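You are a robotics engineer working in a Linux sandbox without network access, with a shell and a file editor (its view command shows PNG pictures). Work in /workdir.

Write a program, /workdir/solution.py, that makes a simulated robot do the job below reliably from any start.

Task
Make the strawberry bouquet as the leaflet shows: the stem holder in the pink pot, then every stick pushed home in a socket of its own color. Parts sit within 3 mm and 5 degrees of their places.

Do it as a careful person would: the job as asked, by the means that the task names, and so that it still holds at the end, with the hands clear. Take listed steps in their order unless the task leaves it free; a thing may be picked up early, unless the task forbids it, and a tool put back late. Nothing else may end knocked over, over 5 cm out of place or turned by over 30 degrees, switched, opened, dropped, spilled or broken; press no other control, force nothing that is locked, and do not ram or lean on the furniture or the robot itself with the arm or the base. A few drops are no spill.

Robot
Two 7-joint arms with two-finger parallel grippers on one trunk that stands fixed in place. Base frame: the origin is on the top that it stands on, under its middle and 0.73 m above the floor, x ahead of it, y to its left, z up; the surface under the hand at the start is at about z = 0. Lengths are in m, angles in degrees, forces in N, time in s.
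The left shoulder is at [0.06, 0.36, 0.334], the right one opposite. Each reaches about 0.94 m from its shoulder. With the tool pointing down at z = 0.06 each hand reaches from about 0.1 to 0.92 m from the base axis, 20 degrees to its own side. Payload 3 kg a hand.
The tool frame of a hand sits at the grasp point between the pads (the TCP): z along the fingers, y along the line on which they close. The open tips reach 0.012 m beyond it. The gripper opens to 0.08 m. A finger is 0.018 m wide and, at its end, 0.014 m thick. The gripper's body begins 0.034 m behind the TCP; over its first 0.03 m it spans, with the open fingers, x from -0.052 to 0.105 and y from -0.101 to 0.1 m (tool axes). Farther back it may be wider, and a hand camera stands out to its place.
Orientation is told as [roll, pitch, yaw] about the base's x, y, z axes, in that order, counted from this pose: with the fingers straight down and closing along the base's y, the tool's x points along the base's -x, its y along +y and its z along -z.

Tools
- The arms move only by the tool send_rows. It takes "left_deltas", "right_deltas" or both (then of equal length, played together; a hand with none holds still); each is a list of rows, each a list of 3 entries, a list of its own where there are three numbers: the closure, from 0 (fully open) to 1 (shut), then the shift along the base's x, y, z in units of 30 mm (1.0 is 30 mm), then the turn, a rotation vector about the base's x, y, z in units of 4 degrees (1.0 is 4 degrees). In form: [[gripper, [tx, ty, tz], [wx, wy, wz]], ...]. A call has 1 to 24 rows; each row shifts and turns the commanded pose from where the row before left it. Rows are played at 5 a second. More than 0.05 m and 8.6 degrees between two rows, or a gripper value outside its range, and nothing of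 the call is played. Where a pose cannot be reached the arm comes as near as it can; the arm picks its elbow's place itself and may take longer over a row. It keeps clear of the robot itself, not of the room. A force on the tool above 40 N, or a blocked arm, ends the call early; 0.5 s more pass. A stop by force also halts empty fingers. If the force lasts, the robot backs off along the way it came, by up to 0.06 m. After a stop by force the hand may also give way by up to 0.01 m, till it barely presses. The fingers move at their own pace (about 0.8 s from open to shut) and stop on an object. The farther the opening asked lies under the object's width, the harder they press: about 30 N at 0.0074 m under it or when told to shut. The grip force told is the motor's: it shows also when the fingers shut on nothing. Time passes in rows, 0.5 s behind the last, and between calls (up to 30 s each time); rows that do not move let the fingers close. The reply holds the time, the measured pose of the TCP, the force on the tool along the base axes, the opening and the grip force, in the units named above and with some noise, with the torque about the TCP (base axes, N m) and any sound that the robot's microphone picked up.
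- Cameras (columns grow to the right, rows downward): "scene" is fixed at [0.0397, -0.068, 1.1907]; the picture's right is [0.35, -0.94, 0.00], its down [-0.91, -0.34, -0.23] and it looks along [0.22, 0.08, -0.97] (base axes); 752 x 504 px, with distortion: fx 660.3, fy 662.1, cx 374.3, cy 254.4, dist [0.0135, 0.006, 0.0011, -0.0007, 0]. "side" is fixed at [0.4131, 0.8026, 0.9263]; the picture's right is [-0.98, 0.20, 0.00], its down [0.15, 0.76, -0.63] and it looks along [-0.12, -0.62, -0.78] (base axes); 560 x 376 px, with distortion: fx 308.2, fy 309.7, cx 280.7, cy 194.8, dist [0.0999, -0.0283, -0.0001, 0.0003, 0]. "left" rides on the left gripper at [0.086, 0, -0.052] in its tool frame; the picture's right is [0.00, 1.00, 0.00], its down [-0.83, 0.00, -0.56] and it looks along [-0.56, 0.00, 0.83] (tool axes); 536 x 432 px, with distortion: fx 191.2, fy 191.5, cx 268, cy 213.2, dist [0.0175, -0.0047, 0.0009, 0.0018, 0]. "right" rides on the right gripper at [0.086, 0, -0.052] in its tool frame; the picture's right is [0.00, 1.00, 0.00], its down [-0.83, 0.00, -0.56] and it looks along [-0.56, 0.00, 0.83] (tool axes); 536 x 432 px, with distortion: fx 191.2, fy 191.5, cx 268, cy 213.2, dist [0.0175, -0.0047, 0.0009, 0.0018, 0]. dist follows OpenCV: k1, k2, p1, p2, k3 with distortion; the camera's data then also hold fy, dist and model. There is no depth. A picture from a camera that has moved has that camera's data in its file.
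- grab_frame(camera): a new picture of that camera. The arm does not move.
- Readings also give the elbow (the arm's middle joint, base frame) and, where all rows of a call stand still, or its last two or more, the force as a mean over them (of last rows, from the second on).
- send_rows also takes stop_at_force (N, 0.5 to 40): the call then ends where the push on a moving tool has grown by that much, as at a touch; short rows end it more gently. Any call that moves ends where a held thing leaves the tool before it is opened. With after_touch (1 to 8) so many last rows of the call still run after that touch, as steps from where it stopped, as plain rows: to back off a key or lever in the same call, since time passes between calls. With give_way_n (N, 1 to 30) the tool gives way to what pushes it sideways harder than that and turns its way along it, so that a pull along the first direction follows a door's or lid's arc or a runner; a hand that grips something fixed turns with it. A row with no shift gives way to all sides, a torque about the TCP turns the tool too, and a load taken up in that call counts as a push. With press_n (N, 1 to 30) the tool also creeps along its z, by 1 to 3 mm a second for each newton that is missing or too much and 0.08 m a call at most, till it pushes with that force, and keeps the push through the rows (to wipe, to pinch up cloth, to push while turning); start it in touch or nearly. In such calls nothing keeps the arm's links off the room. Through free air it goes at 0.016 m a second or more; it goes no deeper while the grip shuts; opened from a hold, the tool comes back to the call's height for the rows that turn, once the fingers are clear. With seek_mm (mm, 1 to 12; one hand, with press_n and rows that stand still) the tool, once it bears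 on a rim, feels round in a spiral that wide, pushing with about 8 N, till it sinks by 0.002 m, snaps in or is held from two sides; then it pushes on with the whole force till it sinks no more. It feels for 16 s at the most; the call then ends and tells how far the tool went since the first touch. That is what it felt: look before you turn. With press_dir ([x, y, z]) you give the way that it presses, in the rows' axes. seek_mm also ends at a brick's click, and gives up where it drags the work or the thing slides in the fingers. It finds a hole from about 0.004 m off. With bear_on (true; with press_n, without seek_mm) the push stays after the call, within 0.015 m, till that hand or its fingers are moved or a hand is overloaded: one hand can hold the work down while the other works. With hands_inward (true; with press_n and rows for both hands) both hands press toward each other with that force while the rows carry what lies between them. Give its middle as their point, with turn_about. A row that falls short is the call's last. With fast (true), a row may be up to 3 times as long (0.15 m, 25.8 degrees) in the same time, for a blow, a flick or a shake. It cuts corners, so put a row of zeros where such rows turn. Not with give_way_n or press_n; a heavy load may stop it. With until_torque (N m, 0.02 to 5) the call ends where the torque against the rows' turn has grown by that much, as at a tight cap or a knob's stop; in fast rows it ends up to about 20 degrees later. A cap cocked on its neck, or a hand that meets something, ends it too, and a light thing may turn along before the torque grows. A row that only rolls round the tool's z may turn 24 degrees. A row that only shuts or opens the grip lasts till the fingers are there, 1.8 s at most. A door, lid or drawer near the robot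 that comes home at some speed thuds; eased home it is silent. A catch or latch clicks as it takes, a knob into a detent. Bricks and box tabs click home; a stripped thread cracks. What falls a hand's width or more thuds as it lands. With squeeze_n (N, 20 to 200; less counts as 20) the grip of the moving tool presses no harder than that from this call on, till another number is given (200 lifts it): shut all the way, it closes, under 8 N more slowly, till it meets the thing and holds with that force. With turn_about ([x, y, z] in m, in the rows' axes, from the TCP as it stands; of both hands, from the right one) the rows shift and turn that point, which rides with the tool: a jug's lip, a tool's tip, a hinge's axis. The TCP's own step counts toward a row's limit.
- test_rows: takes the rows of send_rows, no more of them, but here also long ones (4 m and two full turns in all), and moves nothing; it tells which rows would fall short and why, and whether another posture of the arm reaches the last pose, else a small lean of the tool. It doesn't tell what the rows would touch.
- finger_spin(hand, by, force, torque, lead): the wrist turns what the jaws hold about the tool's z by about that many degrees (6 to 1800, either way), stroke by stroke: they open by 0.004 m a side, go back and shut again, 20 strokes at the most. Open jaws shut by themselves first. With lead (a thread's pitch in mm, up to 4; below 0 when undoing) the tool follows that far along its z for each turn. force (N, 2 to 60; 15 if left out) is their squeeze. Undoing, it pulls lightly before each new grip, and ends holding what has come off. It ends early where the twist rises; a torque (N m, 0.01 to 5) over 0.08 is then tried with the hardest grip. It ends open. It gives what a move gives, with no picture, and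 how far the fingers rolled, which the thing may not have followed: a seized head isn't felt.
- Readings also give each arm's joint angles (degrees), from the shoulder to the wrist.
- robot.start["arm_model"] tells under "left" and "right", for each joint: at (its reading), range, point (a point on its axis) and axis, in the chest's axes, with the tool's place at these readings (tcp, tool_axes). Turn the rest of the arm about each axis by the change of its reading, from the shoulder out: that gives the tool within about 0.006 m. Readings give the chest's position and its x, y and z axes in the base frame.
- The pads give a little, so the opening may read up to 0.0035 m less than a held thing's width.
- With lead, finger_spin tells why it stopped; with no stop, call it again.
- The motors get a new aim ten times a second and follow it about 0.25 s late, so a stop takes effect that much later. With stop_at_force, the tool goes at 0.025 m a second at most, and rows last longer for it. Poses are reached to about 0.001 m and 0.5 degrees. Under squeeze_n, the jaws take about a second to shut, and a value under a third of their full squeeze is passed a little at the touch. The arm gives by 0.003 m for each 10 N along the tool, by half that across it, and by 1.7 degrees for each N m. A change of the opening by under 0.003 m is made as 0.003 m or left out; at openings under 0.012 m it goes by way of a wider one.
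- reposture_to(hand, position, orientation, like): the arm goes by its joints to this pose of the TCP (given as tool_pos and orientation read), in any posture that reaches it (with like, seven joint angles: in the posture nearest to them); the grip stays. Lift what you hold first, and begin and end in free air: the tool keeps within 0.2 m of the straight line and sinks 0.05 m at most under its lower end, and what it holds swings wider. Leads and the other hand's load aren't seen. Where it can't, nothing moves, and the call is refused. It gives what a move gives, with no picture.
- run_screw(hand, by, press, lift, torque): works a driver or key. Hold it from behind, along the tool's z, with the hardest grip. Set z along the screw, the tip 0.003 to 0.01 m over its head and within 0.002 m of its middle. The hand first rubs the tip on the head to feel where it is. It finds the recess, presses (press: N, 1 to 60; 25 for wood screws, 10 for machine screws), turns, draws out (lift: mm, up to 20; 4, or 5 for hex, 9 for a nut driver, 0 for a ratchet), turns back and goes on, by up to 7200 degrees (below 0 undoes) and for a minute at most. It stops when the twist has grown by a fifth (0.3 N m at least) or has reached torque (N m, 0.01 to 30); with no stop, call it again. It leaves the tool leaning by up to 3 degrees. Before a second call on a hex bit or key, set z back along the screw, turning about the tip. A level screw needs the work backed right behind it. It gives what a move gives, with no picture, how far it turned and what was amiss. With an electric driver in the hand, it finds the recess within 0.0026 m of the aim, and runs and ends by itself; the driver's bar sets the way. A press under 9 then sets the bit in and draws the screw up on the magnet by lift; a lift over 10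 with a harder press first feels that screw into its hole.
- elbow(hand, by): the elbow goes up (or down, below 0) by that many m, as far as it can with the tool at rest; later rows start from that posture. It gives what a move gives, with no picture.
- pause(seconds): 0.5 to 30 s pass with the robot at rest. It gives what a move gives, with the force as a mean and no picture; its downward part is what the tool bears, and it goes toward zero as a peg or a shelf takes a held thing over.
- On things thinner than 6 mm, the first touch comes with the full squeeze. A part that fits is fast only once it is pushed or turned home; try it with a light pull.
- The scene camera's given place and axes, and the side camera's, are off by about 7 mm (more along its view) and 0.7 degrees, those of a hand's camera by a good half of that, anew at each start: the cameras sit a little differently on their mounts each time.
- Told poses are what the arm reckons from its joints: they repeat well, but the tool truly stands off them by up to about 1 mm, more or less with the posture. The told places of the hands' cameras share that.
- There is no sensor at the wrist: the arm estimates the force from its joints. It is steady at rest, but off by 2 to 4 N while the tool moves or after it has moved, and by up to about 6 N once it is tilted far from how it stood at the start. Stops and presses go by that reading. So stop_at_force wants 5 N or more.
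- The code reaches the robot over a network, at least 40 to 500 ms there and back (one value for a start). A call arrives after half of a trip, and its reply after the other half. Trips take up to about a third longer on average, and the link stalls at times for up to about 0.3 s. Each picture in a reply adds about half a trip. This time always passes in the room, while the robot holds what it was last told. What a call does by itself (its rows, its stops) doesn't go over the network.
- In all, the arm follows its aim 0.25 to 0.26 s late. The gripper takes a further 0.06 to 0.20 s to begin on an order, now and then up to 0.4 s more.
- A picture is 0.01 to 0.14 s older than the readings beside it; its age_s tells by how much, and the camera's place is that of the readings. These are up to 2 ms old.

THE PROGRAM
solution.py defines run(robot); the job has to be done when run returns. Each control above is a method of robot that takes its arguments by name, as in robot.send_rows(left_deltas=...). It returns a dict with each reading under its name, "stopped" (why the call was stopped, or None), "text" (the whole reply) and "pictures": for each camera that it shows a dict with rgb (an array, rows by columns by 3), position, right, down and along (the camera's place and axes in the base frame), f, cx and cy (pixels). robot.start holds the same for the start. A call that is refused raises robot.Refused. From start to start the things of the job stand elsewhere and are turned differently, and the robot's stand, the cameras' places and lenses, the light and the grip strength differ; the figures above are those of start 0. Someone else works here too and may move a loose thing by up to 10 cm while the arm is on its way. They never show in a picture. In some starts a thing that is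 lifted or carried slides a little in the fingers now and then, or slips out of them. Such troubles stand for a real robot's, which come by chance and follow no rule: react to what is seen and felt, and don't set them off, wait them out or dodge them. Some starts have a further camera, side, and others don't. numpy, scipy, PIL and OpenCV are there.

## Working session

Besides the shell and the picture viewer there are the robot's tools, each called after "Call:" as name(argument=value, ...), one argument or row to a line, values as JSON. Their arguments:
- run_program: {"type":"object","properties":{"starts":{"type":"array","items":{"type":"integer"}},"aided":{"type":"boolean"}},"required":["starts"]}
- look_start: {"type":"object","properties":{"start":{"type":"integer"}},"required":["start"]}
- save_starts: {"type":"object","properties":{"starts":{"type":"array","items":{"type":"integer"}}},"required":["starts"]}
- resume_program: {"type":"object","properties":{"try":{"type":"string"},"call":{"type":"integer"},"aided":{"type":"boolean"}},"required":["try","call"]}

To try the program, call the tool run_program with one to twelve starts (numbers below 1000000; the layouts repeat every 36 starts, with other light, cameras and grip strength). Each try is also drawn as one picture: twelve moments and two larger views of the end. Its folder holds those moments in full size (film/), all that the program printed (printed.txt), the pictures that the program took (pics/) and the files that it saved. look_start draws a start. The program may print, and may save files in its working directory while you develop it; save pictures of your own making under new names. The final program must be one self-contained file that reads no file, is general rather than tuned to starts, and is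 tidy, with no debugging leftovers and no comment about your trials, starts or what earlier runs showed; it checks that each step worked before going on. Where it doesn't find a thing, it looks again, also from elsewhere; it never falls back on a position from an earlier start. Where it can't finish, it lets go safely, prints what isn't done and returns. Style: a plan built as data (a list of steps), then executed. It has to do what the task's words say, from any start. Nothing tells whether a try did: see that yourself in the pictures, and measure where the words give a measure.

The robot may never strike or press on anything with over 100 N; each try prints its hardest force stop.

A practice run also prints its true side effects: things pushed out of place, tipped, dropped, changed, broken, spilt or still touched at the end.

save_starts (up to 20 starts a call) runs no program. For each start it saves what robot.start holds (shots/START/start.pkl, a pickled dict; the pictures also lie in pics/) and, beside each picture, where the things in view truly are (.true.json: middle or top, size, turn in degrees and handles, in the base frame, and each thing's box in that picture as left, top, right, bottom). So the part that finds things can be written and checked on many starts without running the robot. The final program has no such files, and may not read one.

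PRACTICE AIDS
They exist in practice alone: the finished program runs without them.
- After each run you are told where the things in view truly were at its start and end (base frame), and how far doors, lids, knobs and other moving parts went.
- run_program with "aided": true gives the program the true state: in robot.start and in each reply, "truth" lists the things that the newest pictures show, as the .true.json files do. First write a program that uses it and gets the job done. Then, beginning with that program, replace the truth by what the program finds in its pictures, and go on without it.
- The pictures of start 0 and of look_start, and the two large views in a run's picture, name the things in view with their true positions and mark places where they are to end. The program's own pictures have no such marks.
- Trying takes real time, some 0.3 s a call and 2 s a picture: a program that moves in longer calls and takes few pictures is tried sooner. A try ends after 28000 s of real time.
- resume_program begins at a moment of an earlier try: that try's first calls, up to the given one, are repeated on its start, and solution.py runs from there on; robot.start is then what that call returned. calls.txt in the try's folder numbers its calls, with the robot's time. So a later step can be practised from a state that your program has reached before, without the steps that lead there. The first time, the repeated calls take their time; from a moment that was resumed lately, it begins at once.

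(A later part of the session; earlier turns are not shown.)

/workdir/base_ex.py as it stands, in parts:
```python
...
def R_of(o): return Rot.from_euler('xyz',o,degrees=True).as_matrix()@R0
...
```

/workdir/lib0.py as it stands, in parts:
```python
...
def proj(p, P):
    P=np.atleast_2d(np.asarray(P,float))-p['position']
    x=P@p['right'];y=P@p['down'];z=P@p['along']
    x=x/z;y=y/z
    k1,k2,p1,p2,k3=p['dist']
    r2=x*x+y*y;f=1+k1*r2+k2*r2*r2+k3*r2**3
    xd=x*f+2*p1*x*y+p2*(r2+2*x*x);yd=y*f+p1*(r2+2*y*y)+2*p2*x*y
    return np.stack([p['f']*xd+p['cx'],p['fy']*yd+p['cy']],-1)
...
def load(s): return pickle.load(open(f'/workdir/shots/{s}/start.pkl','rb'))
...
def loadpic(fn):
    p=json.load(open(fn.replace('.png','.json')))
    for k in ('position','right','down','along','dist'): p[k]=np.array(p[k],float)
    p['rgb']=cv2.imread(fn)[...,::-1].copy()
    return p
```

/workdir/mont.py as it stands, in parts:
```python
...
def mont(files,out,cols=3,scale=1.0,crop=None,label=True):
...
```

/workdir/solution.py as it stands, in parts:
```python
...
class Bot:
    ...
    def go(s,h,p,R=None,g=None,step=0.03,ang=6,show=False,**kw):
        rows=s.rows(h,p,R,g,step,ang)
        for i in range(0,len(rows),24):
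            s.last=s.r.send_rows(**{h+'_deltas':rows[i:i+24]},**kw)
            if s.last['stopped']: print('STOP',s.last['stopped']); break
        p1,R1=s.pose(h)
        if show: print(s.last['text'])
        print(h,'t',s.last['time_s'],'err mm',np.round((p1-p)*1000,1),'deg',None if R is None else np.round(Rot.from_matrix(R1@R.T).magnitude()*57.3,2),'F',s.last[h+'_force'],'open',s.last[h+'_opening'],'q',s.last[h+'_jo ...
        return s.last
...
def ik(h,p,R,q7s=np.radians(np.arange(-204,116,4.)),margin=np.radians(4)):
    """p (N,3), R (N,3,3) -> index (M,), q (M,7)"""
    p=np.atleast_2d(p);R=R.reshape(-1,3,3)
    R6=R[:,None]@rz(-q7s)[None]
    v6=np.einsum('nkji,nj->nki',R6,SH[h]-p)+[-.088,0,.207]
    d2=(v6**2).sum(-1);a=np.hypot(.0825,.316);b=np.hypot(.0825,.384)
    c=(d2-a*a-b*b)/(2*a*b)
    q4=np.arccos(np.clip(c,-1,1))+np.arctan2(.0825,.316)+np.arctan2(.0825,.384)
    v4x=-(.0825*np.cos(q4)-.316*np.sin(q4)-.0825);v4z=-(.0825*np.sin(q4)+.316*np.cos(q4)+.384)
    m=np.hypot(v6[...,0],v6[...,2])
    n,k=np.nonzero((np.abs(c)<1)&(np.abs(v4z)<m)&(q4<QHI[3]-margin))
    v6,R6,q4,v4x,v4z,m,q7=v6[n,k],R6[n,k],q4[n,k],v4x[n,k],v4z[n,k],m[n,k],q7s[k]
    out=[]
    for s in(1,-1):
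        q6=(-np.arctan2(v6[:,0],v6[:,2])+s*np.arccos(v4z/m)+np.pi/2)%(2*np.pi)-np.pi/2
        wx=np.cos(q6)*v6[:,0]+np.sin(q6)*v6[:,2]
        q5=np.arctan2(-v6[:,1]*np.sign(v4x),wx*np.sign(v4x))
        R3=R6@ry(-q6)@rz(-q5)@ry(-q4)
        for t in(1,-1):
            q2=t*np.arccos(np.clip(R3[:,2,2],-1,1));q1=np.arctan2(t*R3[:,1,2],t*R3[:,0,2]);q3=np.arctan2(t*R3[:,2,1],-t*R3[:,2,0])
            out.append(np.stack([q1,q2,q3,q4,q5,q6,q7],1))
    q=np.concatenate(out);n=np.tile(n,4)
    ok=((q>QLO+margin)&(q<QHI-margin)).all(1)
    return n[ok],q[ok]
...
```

View /workdir/v/a.png

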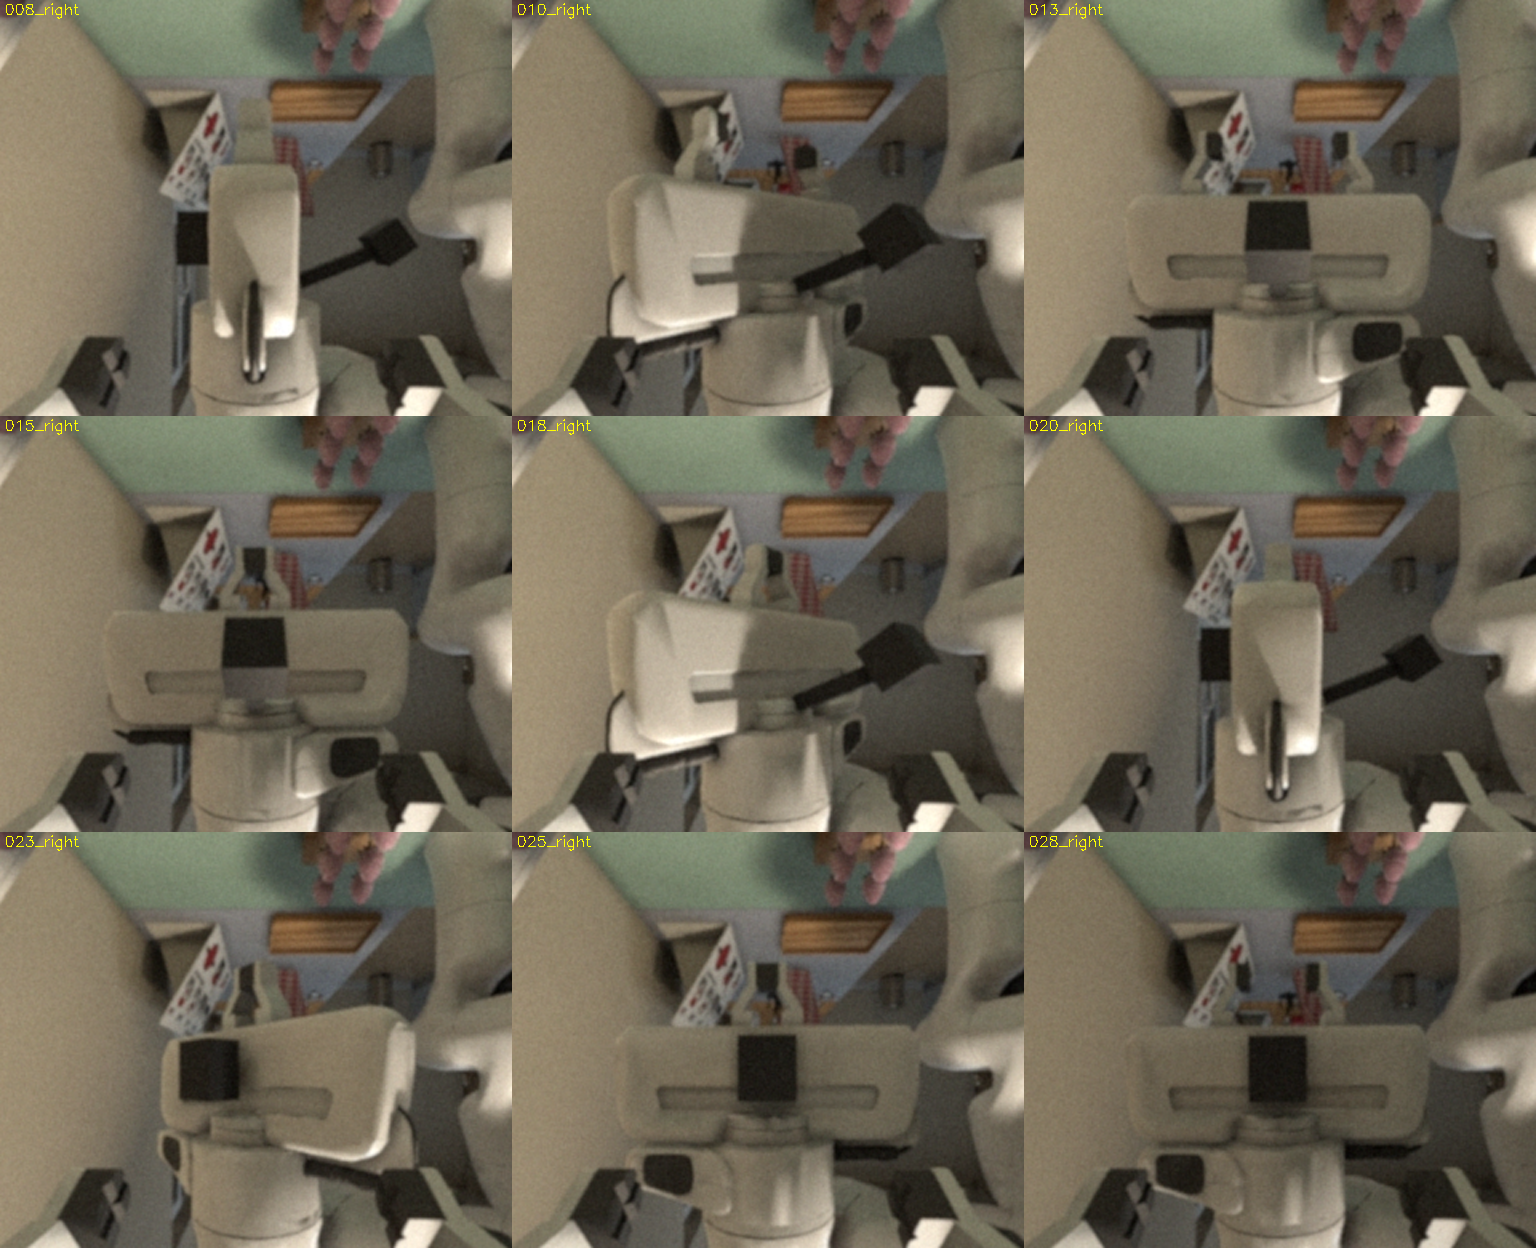

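View /workdir/v/b.png

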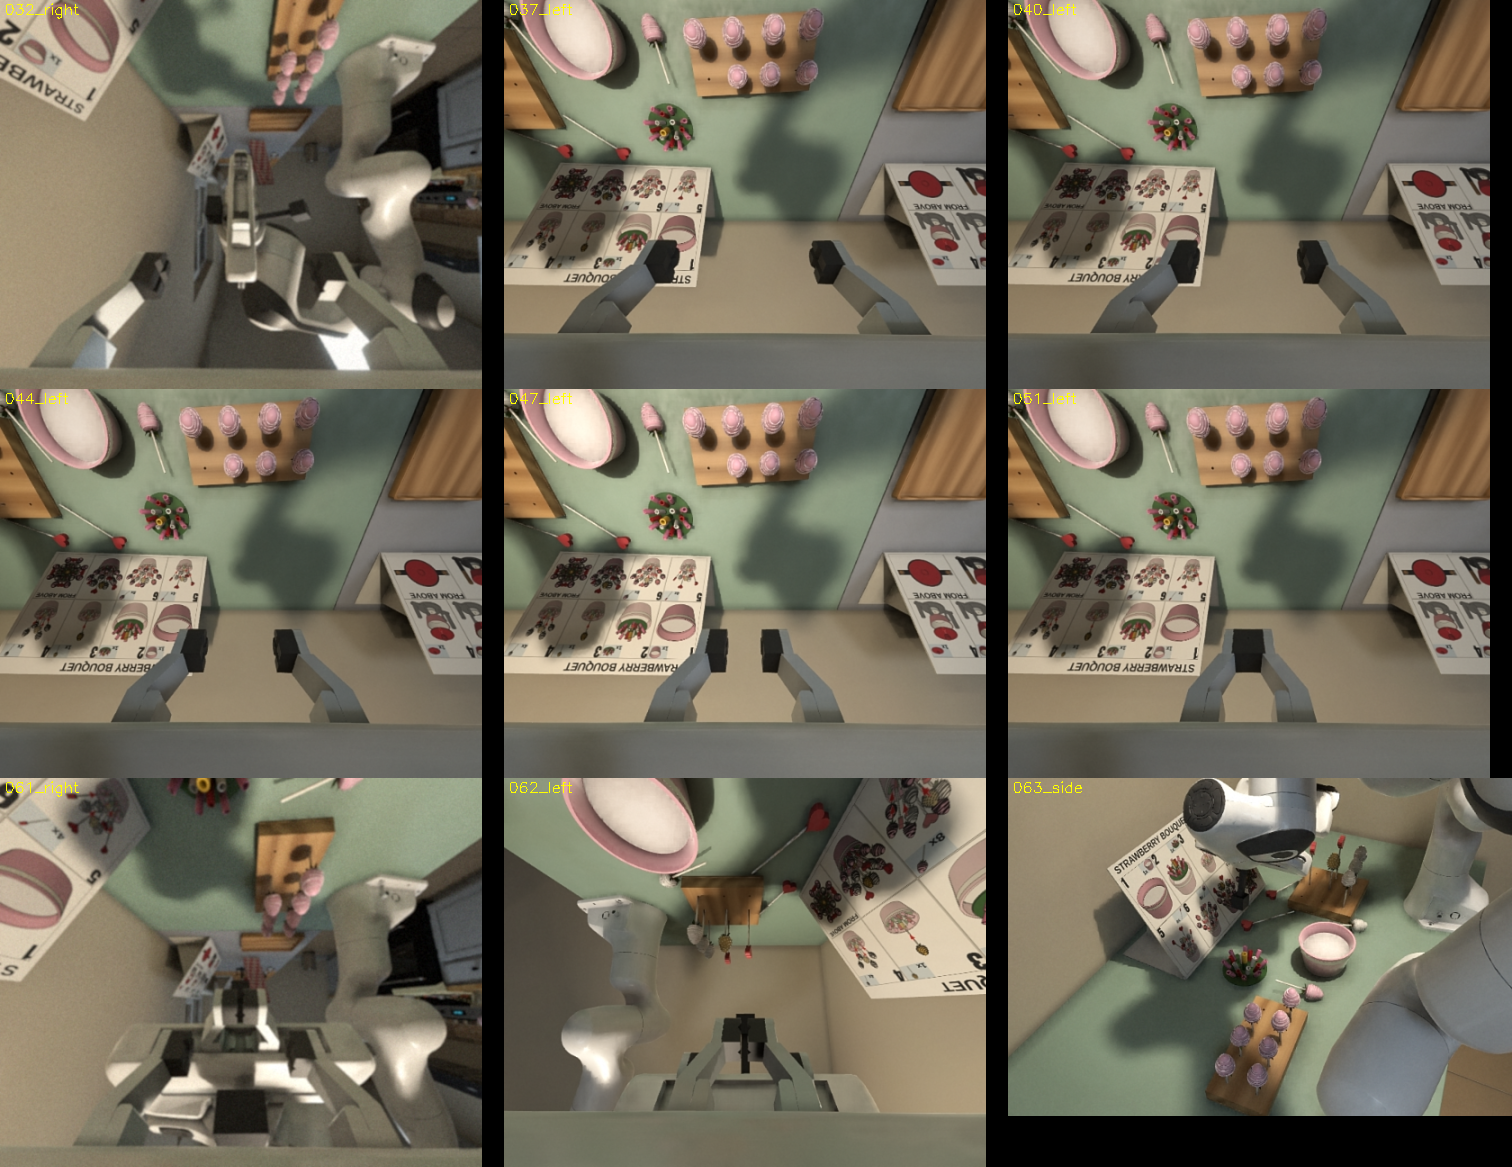

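```bash
cd /workdir; cat > rect.py <<'E'
from lib0 import *
def rect(p,o,eu,ev,ur,vr,res=0.0005,grid=0.02,gain=1.0):
    us=np.arange(ur[0],ur[1],res);vs=np.arange(vr[0],vr[1],res);U,V=np.meshgrid(us,vs)
    uv=proj(p,(np.array(o)+U[...,None]*np.array(eu)+V[...,None]*np.array(ev)).reshape(-1,3)).reshape(U.shape+(2,)).astype('f')
    im=np.clip(cv2.remap(p['rgb'],uv[...,0],uv[...,1],cv2.INTER_CUBIC)[...,::-1]*gain,0,255).astype(np.uint8).copy()
    for u in np.arange(np.ceil(ur[0]/grid),ur[1]/grid):
        x=int(round((u*grid-ur[0])/res)); im[::4,min(x,im.shape[1]-1)]=(0,255,255); cv2.putText(im,str(int(round(u*grid*1000))),(x-10,10),0,.33,(0,255,255))
    for v in np.arange(np.ceil(vr[0]/grid),vr[1]/grid):
        y=int(round((v*grid-vr[0])/res)); im[min(y,im.shape[0]-1),::4]=(0,255,255); cv2.putText(im,str(int(round(v*grid*1000))),(0,y),0,.33,(0,255,255))
    return im
E
python3 - <<'E'
from rect import *; from base_ex import *; from mont import mont
D='runs/006_start21/pics/';p=np.array([.42,.08,.33]);ims=[]
for f,yaw,ax,off in (('008',0,0,0),('008',0,0,-.09),('013',90,1,.015),('025',-90,1,-.009),('025',-90,1,-.045),('013',90,1,.1)):
    R=R_of([0,0,yaw]); ims.append(rect(loadpic(D+f+'_right.png'),p+R[:,1-ax]*off,R[:,ax],R[:,2],(-.125,.125),(-.17,.03),gain=1.5))
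mont(ims,'v/a.png',3)
E
```

```text
(no output)
```

View /workdir/v/a.png

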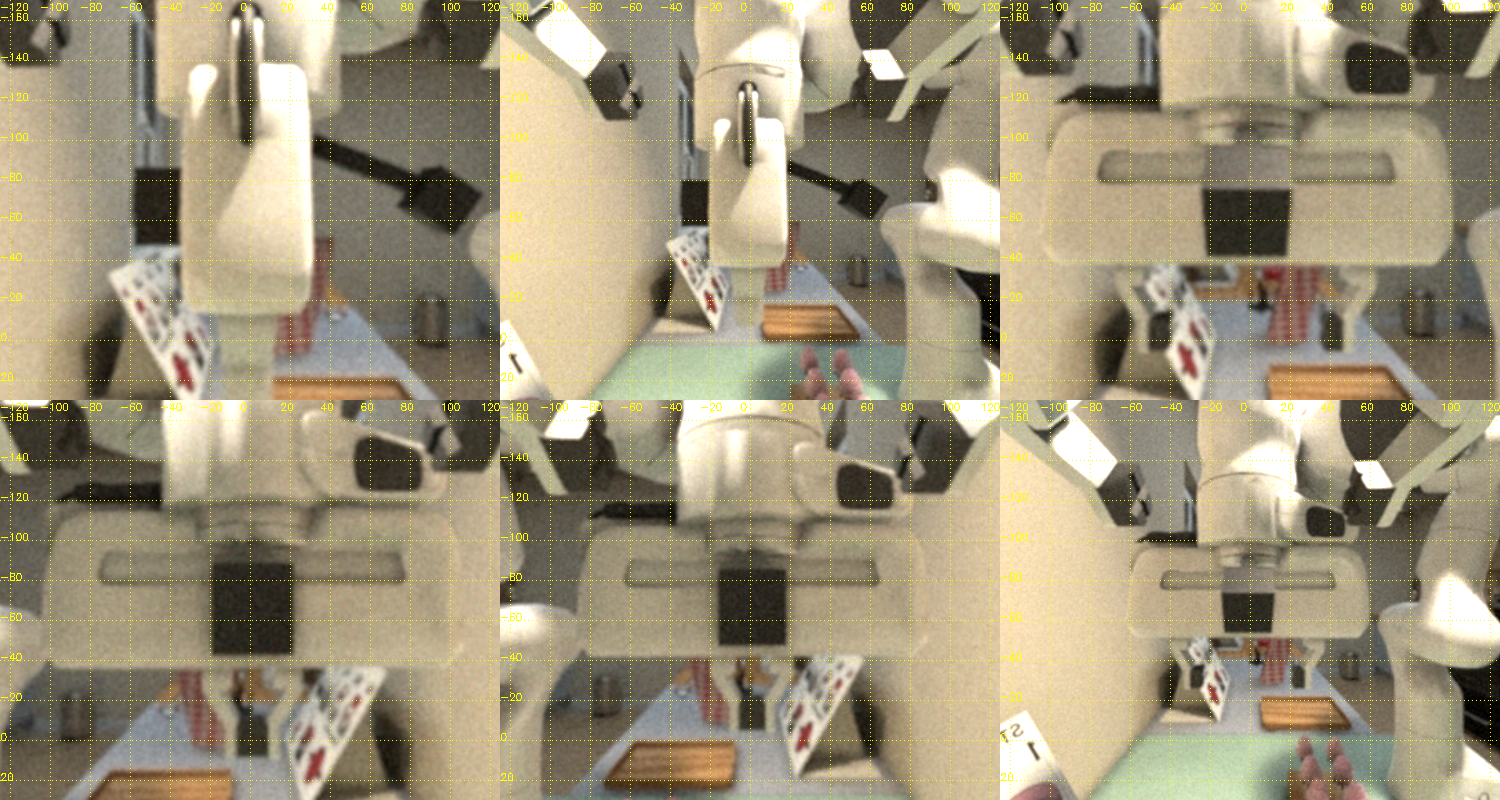

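```bash
cd /workdir
mkdir -p src dev; cat > src/a_geom.py <<'E'
"""Builds the strawberry bouquet: the stem holder into the pot, then every stick into its socket.

The hand cameras survey the table and a model of it is kept up to date.  For each stick a short
list of steps (pick, hand over, insert) is planned against that model and then carried out; every
step is checked by sight or by feel, and a step that fails leads to a new look and a new plan.
"""
import itertools
from dataclasses import dataclass, field, replace
from functools import cached_property

import cv2
import numpy as np
from scipy import ndimage, optimize
from scipy.spatial import cKDTree
from scipy.spatial.transform import Rotation

MM = 0.001
DEG = np.pi / 180
EX, EY, EZ = np.eye(3)
HANDS = ("left", "right")
OTHER = {"left": "right", "right": "left"}


class Setback(Exception):
    """A step did not work out; the table has to be looked at again."""


# ---------------------------------------------------------------------------- geometry
# Poses are 4 x 4 matrices; most helpers take whole stacks of them.

def norm(v):
    return np.linalg.norm(v, axis=-1)


def unit(v):
    v = np.asarray(v, float)
    return v / np.maximum(norm(v), 1e-12)[..., None]


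def across(v, axis):
    """The part of v at right angles to a unit axis."""
    return v - axis * np.sum(v * axis, axis=-1, keepdims=True)


def angle_between(a, b):
    return np.arccos(np.clip(np.sum(unit(a) * unit(b), axis=-1), -1, 1))


def heading(azimuth, elevation=0.0):
    flat = np.cos(elevation)
    return np.stack(np.broadcast_arrays(flat * np.cos(azimuth), flat * np.sin(azimuth), np.sin(elevation)), -1)


def spin(axis, angle):
    """Rotation matrices about coordinate axis 0, 1 or 2."""
    i, j = (axis + 1) % 3, (axis + 2) % 3
    out = np.zeros(np.shape(angle) + (3, 3))
    out[..., axis, axis] = 1
    out[..., i, i] = out[..., j, j] = np.cos(angle)
    out[..., j, i] = np.sin(angle)
    out[..., i, j] = -out[..., j, i]
    return out


def pose(position=(0, 0, 0), axes=np.eye(3)):
    position, axes = np.asarray(position, float), np.asarray(axes, float)
    out = np.zeros(np.broadcast_shapes(position.shape[:-1], axes.shape[:-2]) + (4, 4))
    out[..., :3, :3], out[..., :3, 3], out[..., 3, 3] = axes, position, 1
    return out


def axes_from(z, x_hint=(0.6, 0.48, 0.64)):
    z = unit(z)
    x = unit(across(np.asarray(x_hint, float), z))
    return np.stack(np.broadcast_arrays(x, np.cross(z, x), z), -1)


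def invert(frames):
    back = np.swapaxes(frames[..., :3, :3], -1, -2)
    return pose(-np.einsum("...ij,...j->...i", back, frames[..., :3, 3]), back)


def place(frames, points):
    """Points (N, 3) given in the frames, in the frames' parent: (..., N, 3)."""
    return points @ np.swapaxes(frames[..., :3, :3], -1, -2) + frames[..., None, :3, 3]


def shifted(frames, shift):
    return pose(frames[..., :3, 3] + shift, frames[..., :3, :3])


def twisted(frame, twist):
    """The frame moved by (shift, rotation vector), both in its own axes."""
    return frame @ pose(twist[:3], Rotation.from_rotvec(twist[3:]).as_matrix())


def offset(start, end):
    """Shift and rotation vector, in base axes, that lead from one pose to another."""
    return end[:3, 3] - start[:3, 3], Rotation.from_matrix(end[:3, :3] @ start[:3, :3].T).as_rotvec()


def between(start, end, share):
    shift, turn = offset(start, end)
    return pose(start[:3, 3] + shift * share, Rotation.from_rotvec(turn * share).as_matrix() @ start[:3, :3])


def grid(*ranges):
    """All combinations of the values, one row each."""
    return np.stack(np.meshgrid(*ranges, indexing="ij"), -1).reshape(-1, len(ranges)).astype(float)


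def span(low, high, step):
    return np.linspace(low, high, max(2, int(np.ceil(abs(high - low) / step)) + 1))


def balls(centres, radius):
    """Rows of (x, y, z, radius)."""
    centres = np.reshape(centres, (-1, 3))
    return np.column_stack([centres, np.broadcast_to(radius, len(centres))])


def place_balls(frames, local):
    centres = place(frames, local[:, :3])
    return np.concatenate([centres, np.broadcast_to(local[:, 3:], centres.shape[:-1] + (1,))], -1)


def ball_gap(these, those):
    """Least distance from each set of balls (M, K, 4) to the balls (N, 4) or (M, N, 4)."""
    a, b = these[..., :3], those[..., :3]
    squared = (a * a).sum(-1)[..., None] + (b * b).sum(-1)[..., None, :] - 2 * a @ np.swapaxes(b, -1, -2)
    gaps = np.sqrt(np.maximum(squared, 0)) - these[..., 3:] - those[..., None, :, 3]
    return gaps.min((-1, -2), initial=1.0)


def box_gap(x, y, z, box):
    """Signed distance from points to the box (x0, x1, y0, y1, z0, z1)."""
    d = [np.abs(v - (lo + hi) / 2) - (hi - lo) / 2 for v, lo, hi in zip((x, y, z), box[::2], box[1::2])]
    outside = np.sqrt(sum(np.maximum(v, 0) ** 2 for v in d))
    return outside + np.minimum(np.maximum(np.maximum(d[0], d[1]), d[2]), 0)


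E
cat > src/b_arm.py <<'E'
# ---------------------------------------------------------------------------- the arms

TOOL_DOWN = np.diag([-1.0, 1.0, -1.0])
FULL_OPENING = 80 * MM
JOINT_OFFSETS = np.array([[0, 0, 0], [0, 0, 0], [0, 0, 0], [82.5, 0, 316], [-82.5, 0, 384],
                          [0, 0, 0], [-88, 0, 107], [0, 0, 100]]) * MM
# Balls (link, x, y, z, radius) that wrap the links.
LINK_BALLS = np.array([
    [0, 0, 0, -165, 62], [0, 0, -10, -110, 64], [0, 0, -35, -55, 64], [0, 0, -68, 0, 64],
    [1, 0, 20, 0, 64], [1, 0, 68, 0, 64], [1, 0, 35, 55, 64], [1, 0, 10, 110, 62], [1, 0, 0, 165, 60],
    [2, 0, 0, 220, 60], [2, 30, 15, 270, 62], [2, 82, 55, 316, 60],
    [3, 0, -55, 0, 60], [3, 0, 0, 0, 58], [3, -45, -20, 45, 62], [3, -82, 0, 95, 60],
    [4, 0, 0, -235, 58], [4, 0, 25, -185, 52], [4, 0, 60, -140, 42], [4, 0, 82, -95, 40],
    [4, 0, 88, -50, 44], [4, 0, 78, 0, 52], [4, 0, 30, 0, 56],
    [5, 0, -5, 0, 54], [5, -45, 0, -15, 54], [5, -88, 0, -35, 50], [5, -88, 0, 0, 50], [5, -88, 0, 35, 48]])
LINK_OF_BALL = LINK_BALLS[:, 0]
# Boxes of the gripper in the tool frame, mirrored in y: body, collar, block, camera, stalk, wrist.
BODY_BOXES = np.array([
    [-21, 21, -103, 103, -125, -34], [-30, 30, -40, 40, -115, -70], [-53, -20, -19, 19, -87, -45],
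    [74, 112, -15, 15, -86, -51], [20, 80, -6, 6, -103, -70], [-45, 45, -45, 45, -165, -111],
    [-26, 26, -95, 95, -163, -118]]) * MM
# Boxes of a finger, with y counted from its pad.
FINGER_BOXES = np.array([[-9, 9, 0, 14, -6, 12], [-10, 10, 1, 20, -18, -6], [-11, 11, 4, 27, -36, -18]]) * MM
BODY_BALLS = np.vstack([
    balls(grid([0], span(-84, 84, 28), [-54, -80, -106]), 25), balls([[-35, 0, -58], [-35, 0, -76]], 25),
    balls([94, 0, -68], 23), balls([[35, 0, -95], [50, 0, -88], [65, 0, -81]], 10),
    balls([0, 0, -138], 52), balls([[0, -68, -140], [0, 68, -140]], 30)]) * MM
FINGER_BALLS = np.array([[0, 7, 4, 11], [0, 10, -8, 11], [0, 16, -20, 12], [0, 17, -30, 12]]) * MM
# The camera's frame (right, down, along) in the tool frame, as built.
CAMERA_MOUNT = pose([0.086, 0, -0.052], np.array([[0, 1, 0], [-0.828, 0, -0.5607], [-0.5607, 0, 0.828]]).T)


def both_fingers(points, opening):
    one = np.array(points, float)
    one[:, 1] += opening / 2
    two = one.copy()
    two[:, 1] *= -1
    return np.vstack([one, two])


def hand_balls(opening):
    return np.vstack([BODY_BALLS, both_fingers(FINGER_BALLS, opening)])


def hand_corners(opening):
    def corners(boxes):
        return np.vstack([grid(box[:2], box[2:4], box[4:]) for box in boxes])
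    return np.vstack([corners(BODY_BOXES), both_fingers(corners(FINGER_BOXES), opening)])


def hand_gaps(tools, opening, things, way_in=0.0, shut_to=None):
    """Least distance of the fingers and of the body from the balls, for each tool pose.

    way_in adds the room swept while coming in along the tool's z, shut_to that swept by closing.
    """
    fingers, body = np.ones((2, len(tools)))
    if len(things) == 0:
        return fingers, body
    stretch = np.array([0, 0, 0, 0, -way_in, 0])
    pad = np.array([0, 0, opening if shut_to is None else shut_to, opening, 0, 0]) / 2
    chunk = max(1, 200000 // len(things))
    for first in range(0, len(tools), chunk):
        local = place(invert(tools[first:first + chunk]), things[:, :3]).astype(np.float32)
        x, y, z = local[..., 0], np.abs(local[..., 1]), local[..., 2]
        reach = things[:, 3] + 0.04
        which, ball = np.nonzero((x > -0.053 - reach) & (x < 0.112 + reach) & (y < 0.103 + reach)
                                 & (z < 0.012 + reach) & (z > -0.165 - way_in - reach))
        x, y, z = x[which, ball], y[which, ball], z[which, ball]
        for out, boxes in ((fingers, FINGER_BOXES + pad), (body, BODY_BOXES)):
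            gaps = np.min([box_gap(x, y, z, (box + stretch).tolist()) for box in boxes], 0)
            np.minimum.at(out, first + which, gaps - things[ball, 3])
    return np.minimum(fingers, 0.04), np.minimum(body, 0.04)


class Arm:
    """Kinematics of one arm.  Postures are in radians, with the same sense on both sides."""

    def __init__(self, name, start):
        model = start["arm_model"][name]
        self.name = name
        self.sense = np.array([-1, 1, -1, 1, -1, 1, -1]) if name == "left" else np.ones(7)
        self.shoulder = np.array(model["point"][0]) + start["chest position"]
        self.low, self.high = np.sort(np.array(model["range"]) * DEG * self.sense[:, None], 1).T
        self.foot = balls(self.shoulder * [1, 1, 0] + [[0, 0, 0.02], [0, 0, 0.09], [-0.07, 0, 0.04]],
                          [0.105, 0.08, 0.105])

    def frames(self, postures):
        """The seven link frames and the tool frame: (..., 8, 4, 4)."""
        frame, out = pose(self.shoulder), []
        for joint in range(7):
            frame = frame @ pose(JOINT_OFFSETS[joint], spin(1 if joint % 2 else 2, postures[..., joint]))
            out.append(frame)
        return np.stack(out + [frame @ pose(JOINT_OFFSETS[7])], -3)

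    def tool(self, postures):
        return self.frames(postures)[..., 7, :, :]

    @staticmethod
    def link_balls(frames):
        links = frames[..., LINK_OF_BALL, :3, :]
        centres = np.einsum("...kij,kj->...ki", links[..., :3], LINK_BALLS[:, 1:4] * MM) + links[..., 3]
        return np.concatenate([centres, np.broadcast_to(LINK_BALLS[:, 4:] * MM, centres.shape[:-1] + (1,))], -1)

    def balls(self, posture, opening):
        frames = self.frames(posture)
        return np.vstack([self.foot, self.link_balls(frames), place_balls(frames[7], hand_balls(opening))])

    def slack(self, postures):
        """How far the postures stay from the joint limits."""
        return np.minimum(postures - self.low, self.high - postures).min(-1)

    def solve(self, tools, step=5 * DEG, slack=4 * DEG):
        """Postures for the tool poses, sampled over the last joint: (index of the pose, posture)."""
        tools = np.reshape(tools, (-1, 4, 4))
        last = np.arange(self.low[6] + slack, self.high[6] - slack, step)
        wrist = tools[:, None, :3, :3] @ spin(2, -last)
        back = np.einsum("nkji,nj->nki", wrist, self.shoulder - tools[:, :3, 3]) + JOINT_OFFSETS[6:].sum(0)
        (ux, _, uz), (fx, _, fz) = JOINT_OFFSETS[3:5]
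        upper, fore = np.hypot(ux, uz), np.hypot(fx, fz)
        bend = ((back ** 2).sum(-1) - upper ** 2 - fore ** 2) / (2 * upper * fore)
        q4 = np.arccos(np.clip(bend, -1, 1)) + np.arctan2(ux, uz) - np.arctan2(fx, fz)
        side, ahead = uz * np.sin(q4) - ux * np.cos(q4) - fx, -(ux * np.sin(q4) + uz * np.cos(q4) + fz)
        reach = np.hypot(back[..., 0], back[..., 2])
        index, k = np.nonzero((np.abs(bend) < 0.96) & (np.abs(ahead) < reach) & (q4 < self.high[3] - slack))
        back, wrist, q4, side, ahead, reach = (v[index, k] for v in (back, wrist, q4, side, ahead, reach))
        found = []
        for flip in (1, -1):
            q6 = flip * np.arccos(ahead / reach) - np.arctan2(back[:, 0], back[:, 2])
            q6 = (q6 + np.pi / 2) % (2 * np.pi) - np.pi / 2
            q5 = np.arctan2(-back[:, 1] * side, (np.cos(q6) * back[:, 0] + np.sin(q6) * back[:, 2]) * side)
            axes = wrist @ spin(1, -q6) @ spin(2, -q5) @ spin(1, -q4)
            for lean in (1, -1):
                found.append(np.stack([np.arctan2(lean * axes[:, 1, 2], lean * axes[:, 0, 2]),
                                       lean * np.arccos(np.clip(axes[:, 2, 2], -1, 1)),
                                       np.arctan2(lean * axes[:, 2, 1], -lean * axes[:, 2, 0]),
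                                       q4, q5, q6, last[k]], 1))
        postures, index = np.concatenate(found), np.tile(index, 4)
        keep = (self.slack(postures) > slack) & (np.abs(postures[:, [0, 2]]).max(1) < 115 * DEG)
        return index[keep], postures[keep]

    def follow(self, posture, goal, step=0.012):
        """The postures that the controller takes on a straight move, or None where it would fall short."""
        start = self.tool(posture)
        shift, turn = offset(start, goal)
        trail = [posture]
        for share in span(0, 1, step / max(norm(shift), 0.15 * norm(turn), 1e-6))[1:]:
            aim, q = between(start, goal, share), trail[-1]
            for _ in range(2):
                frames = self.frames(q)
                axes = frames[np.arange(7), :3, [2, 1, 2, 1, 2, 1, 2]]
                jacobian = np.hstack([np.cross(axes, frames[7, :3, 3] - frames[:7, :3, 3]), axes]).T
                miss = np.concatenate(offset(frames[7], aim))
                q = q + jacobian.T @ np.linalg.solve(jacobian @ jacobian.T + 1e-6 * np.eye(6), miss)
            if self.slack(q) < 1.5 * DEG or np.abs(q - trail[-1]).max() > 14 * DEG or q[3] < 38 * DEG:
                return None
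            trail.append(q)
        return np.array(trail)

    def strain(self, postures):
        """A cost that favours an upright elbow and joints well inside their ranges."""
        room = np.minimum(postures - self.low, self.high - postures)
        near_limit = np.exp(-room / (np.array([15, 15, 15, 5, 15, 12, 15]) * DEG)).sum(-1)
        return (postures[..., [0, 2, 4]] ** 2 @ [0.15, 0.3, 0.15]) + 1.5 * near_limit


E
cat > dev/t_arm.py <<'E'
import sys; sys.path.insert(0,'/workdir')
from lib0 import *; from mont import mont
exec(open('src/a_geom.py').read()+open('src/b_arm.py').read())
ims=[]
for s,c in ((5,'scene'),(4,'scene'),(0,'side'),(23,'side')):
    st=load(s);p=st['pictures'][c];im=cv2.resize(p['rgb'][...,::-1],(752,504));k=752/p['rgb'].shape[1]
    for h in HANDS:
        a=Arm(h,st);q=np.array(st[h+'_joint angles'])*DEG*a.sense
        n,Q=a.solve(a.tool(q)); assert np.abs(a.tool(Q)-a.tool(q)).max()<1e-6
        for b in np.vstack([a.balls(q,.08),balls(grid([0],[0],span(.05,.8,.1)),.02)]):
            uv=proj(p,b[:3])[0]*k;d=(b[:3]-p['position'])@p['along']
            if d>.15 and abs(uv).max()<2000: cv2.circle(im,(int(uv[0]),int(uv[1])),int(k*p['f']*b[3]/d),(0,0,255),1)
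    ims.append(im)
mont(ims,'v/a.png',2)
E
python3 dev/t_arm.py
```

```text
(no output)
```

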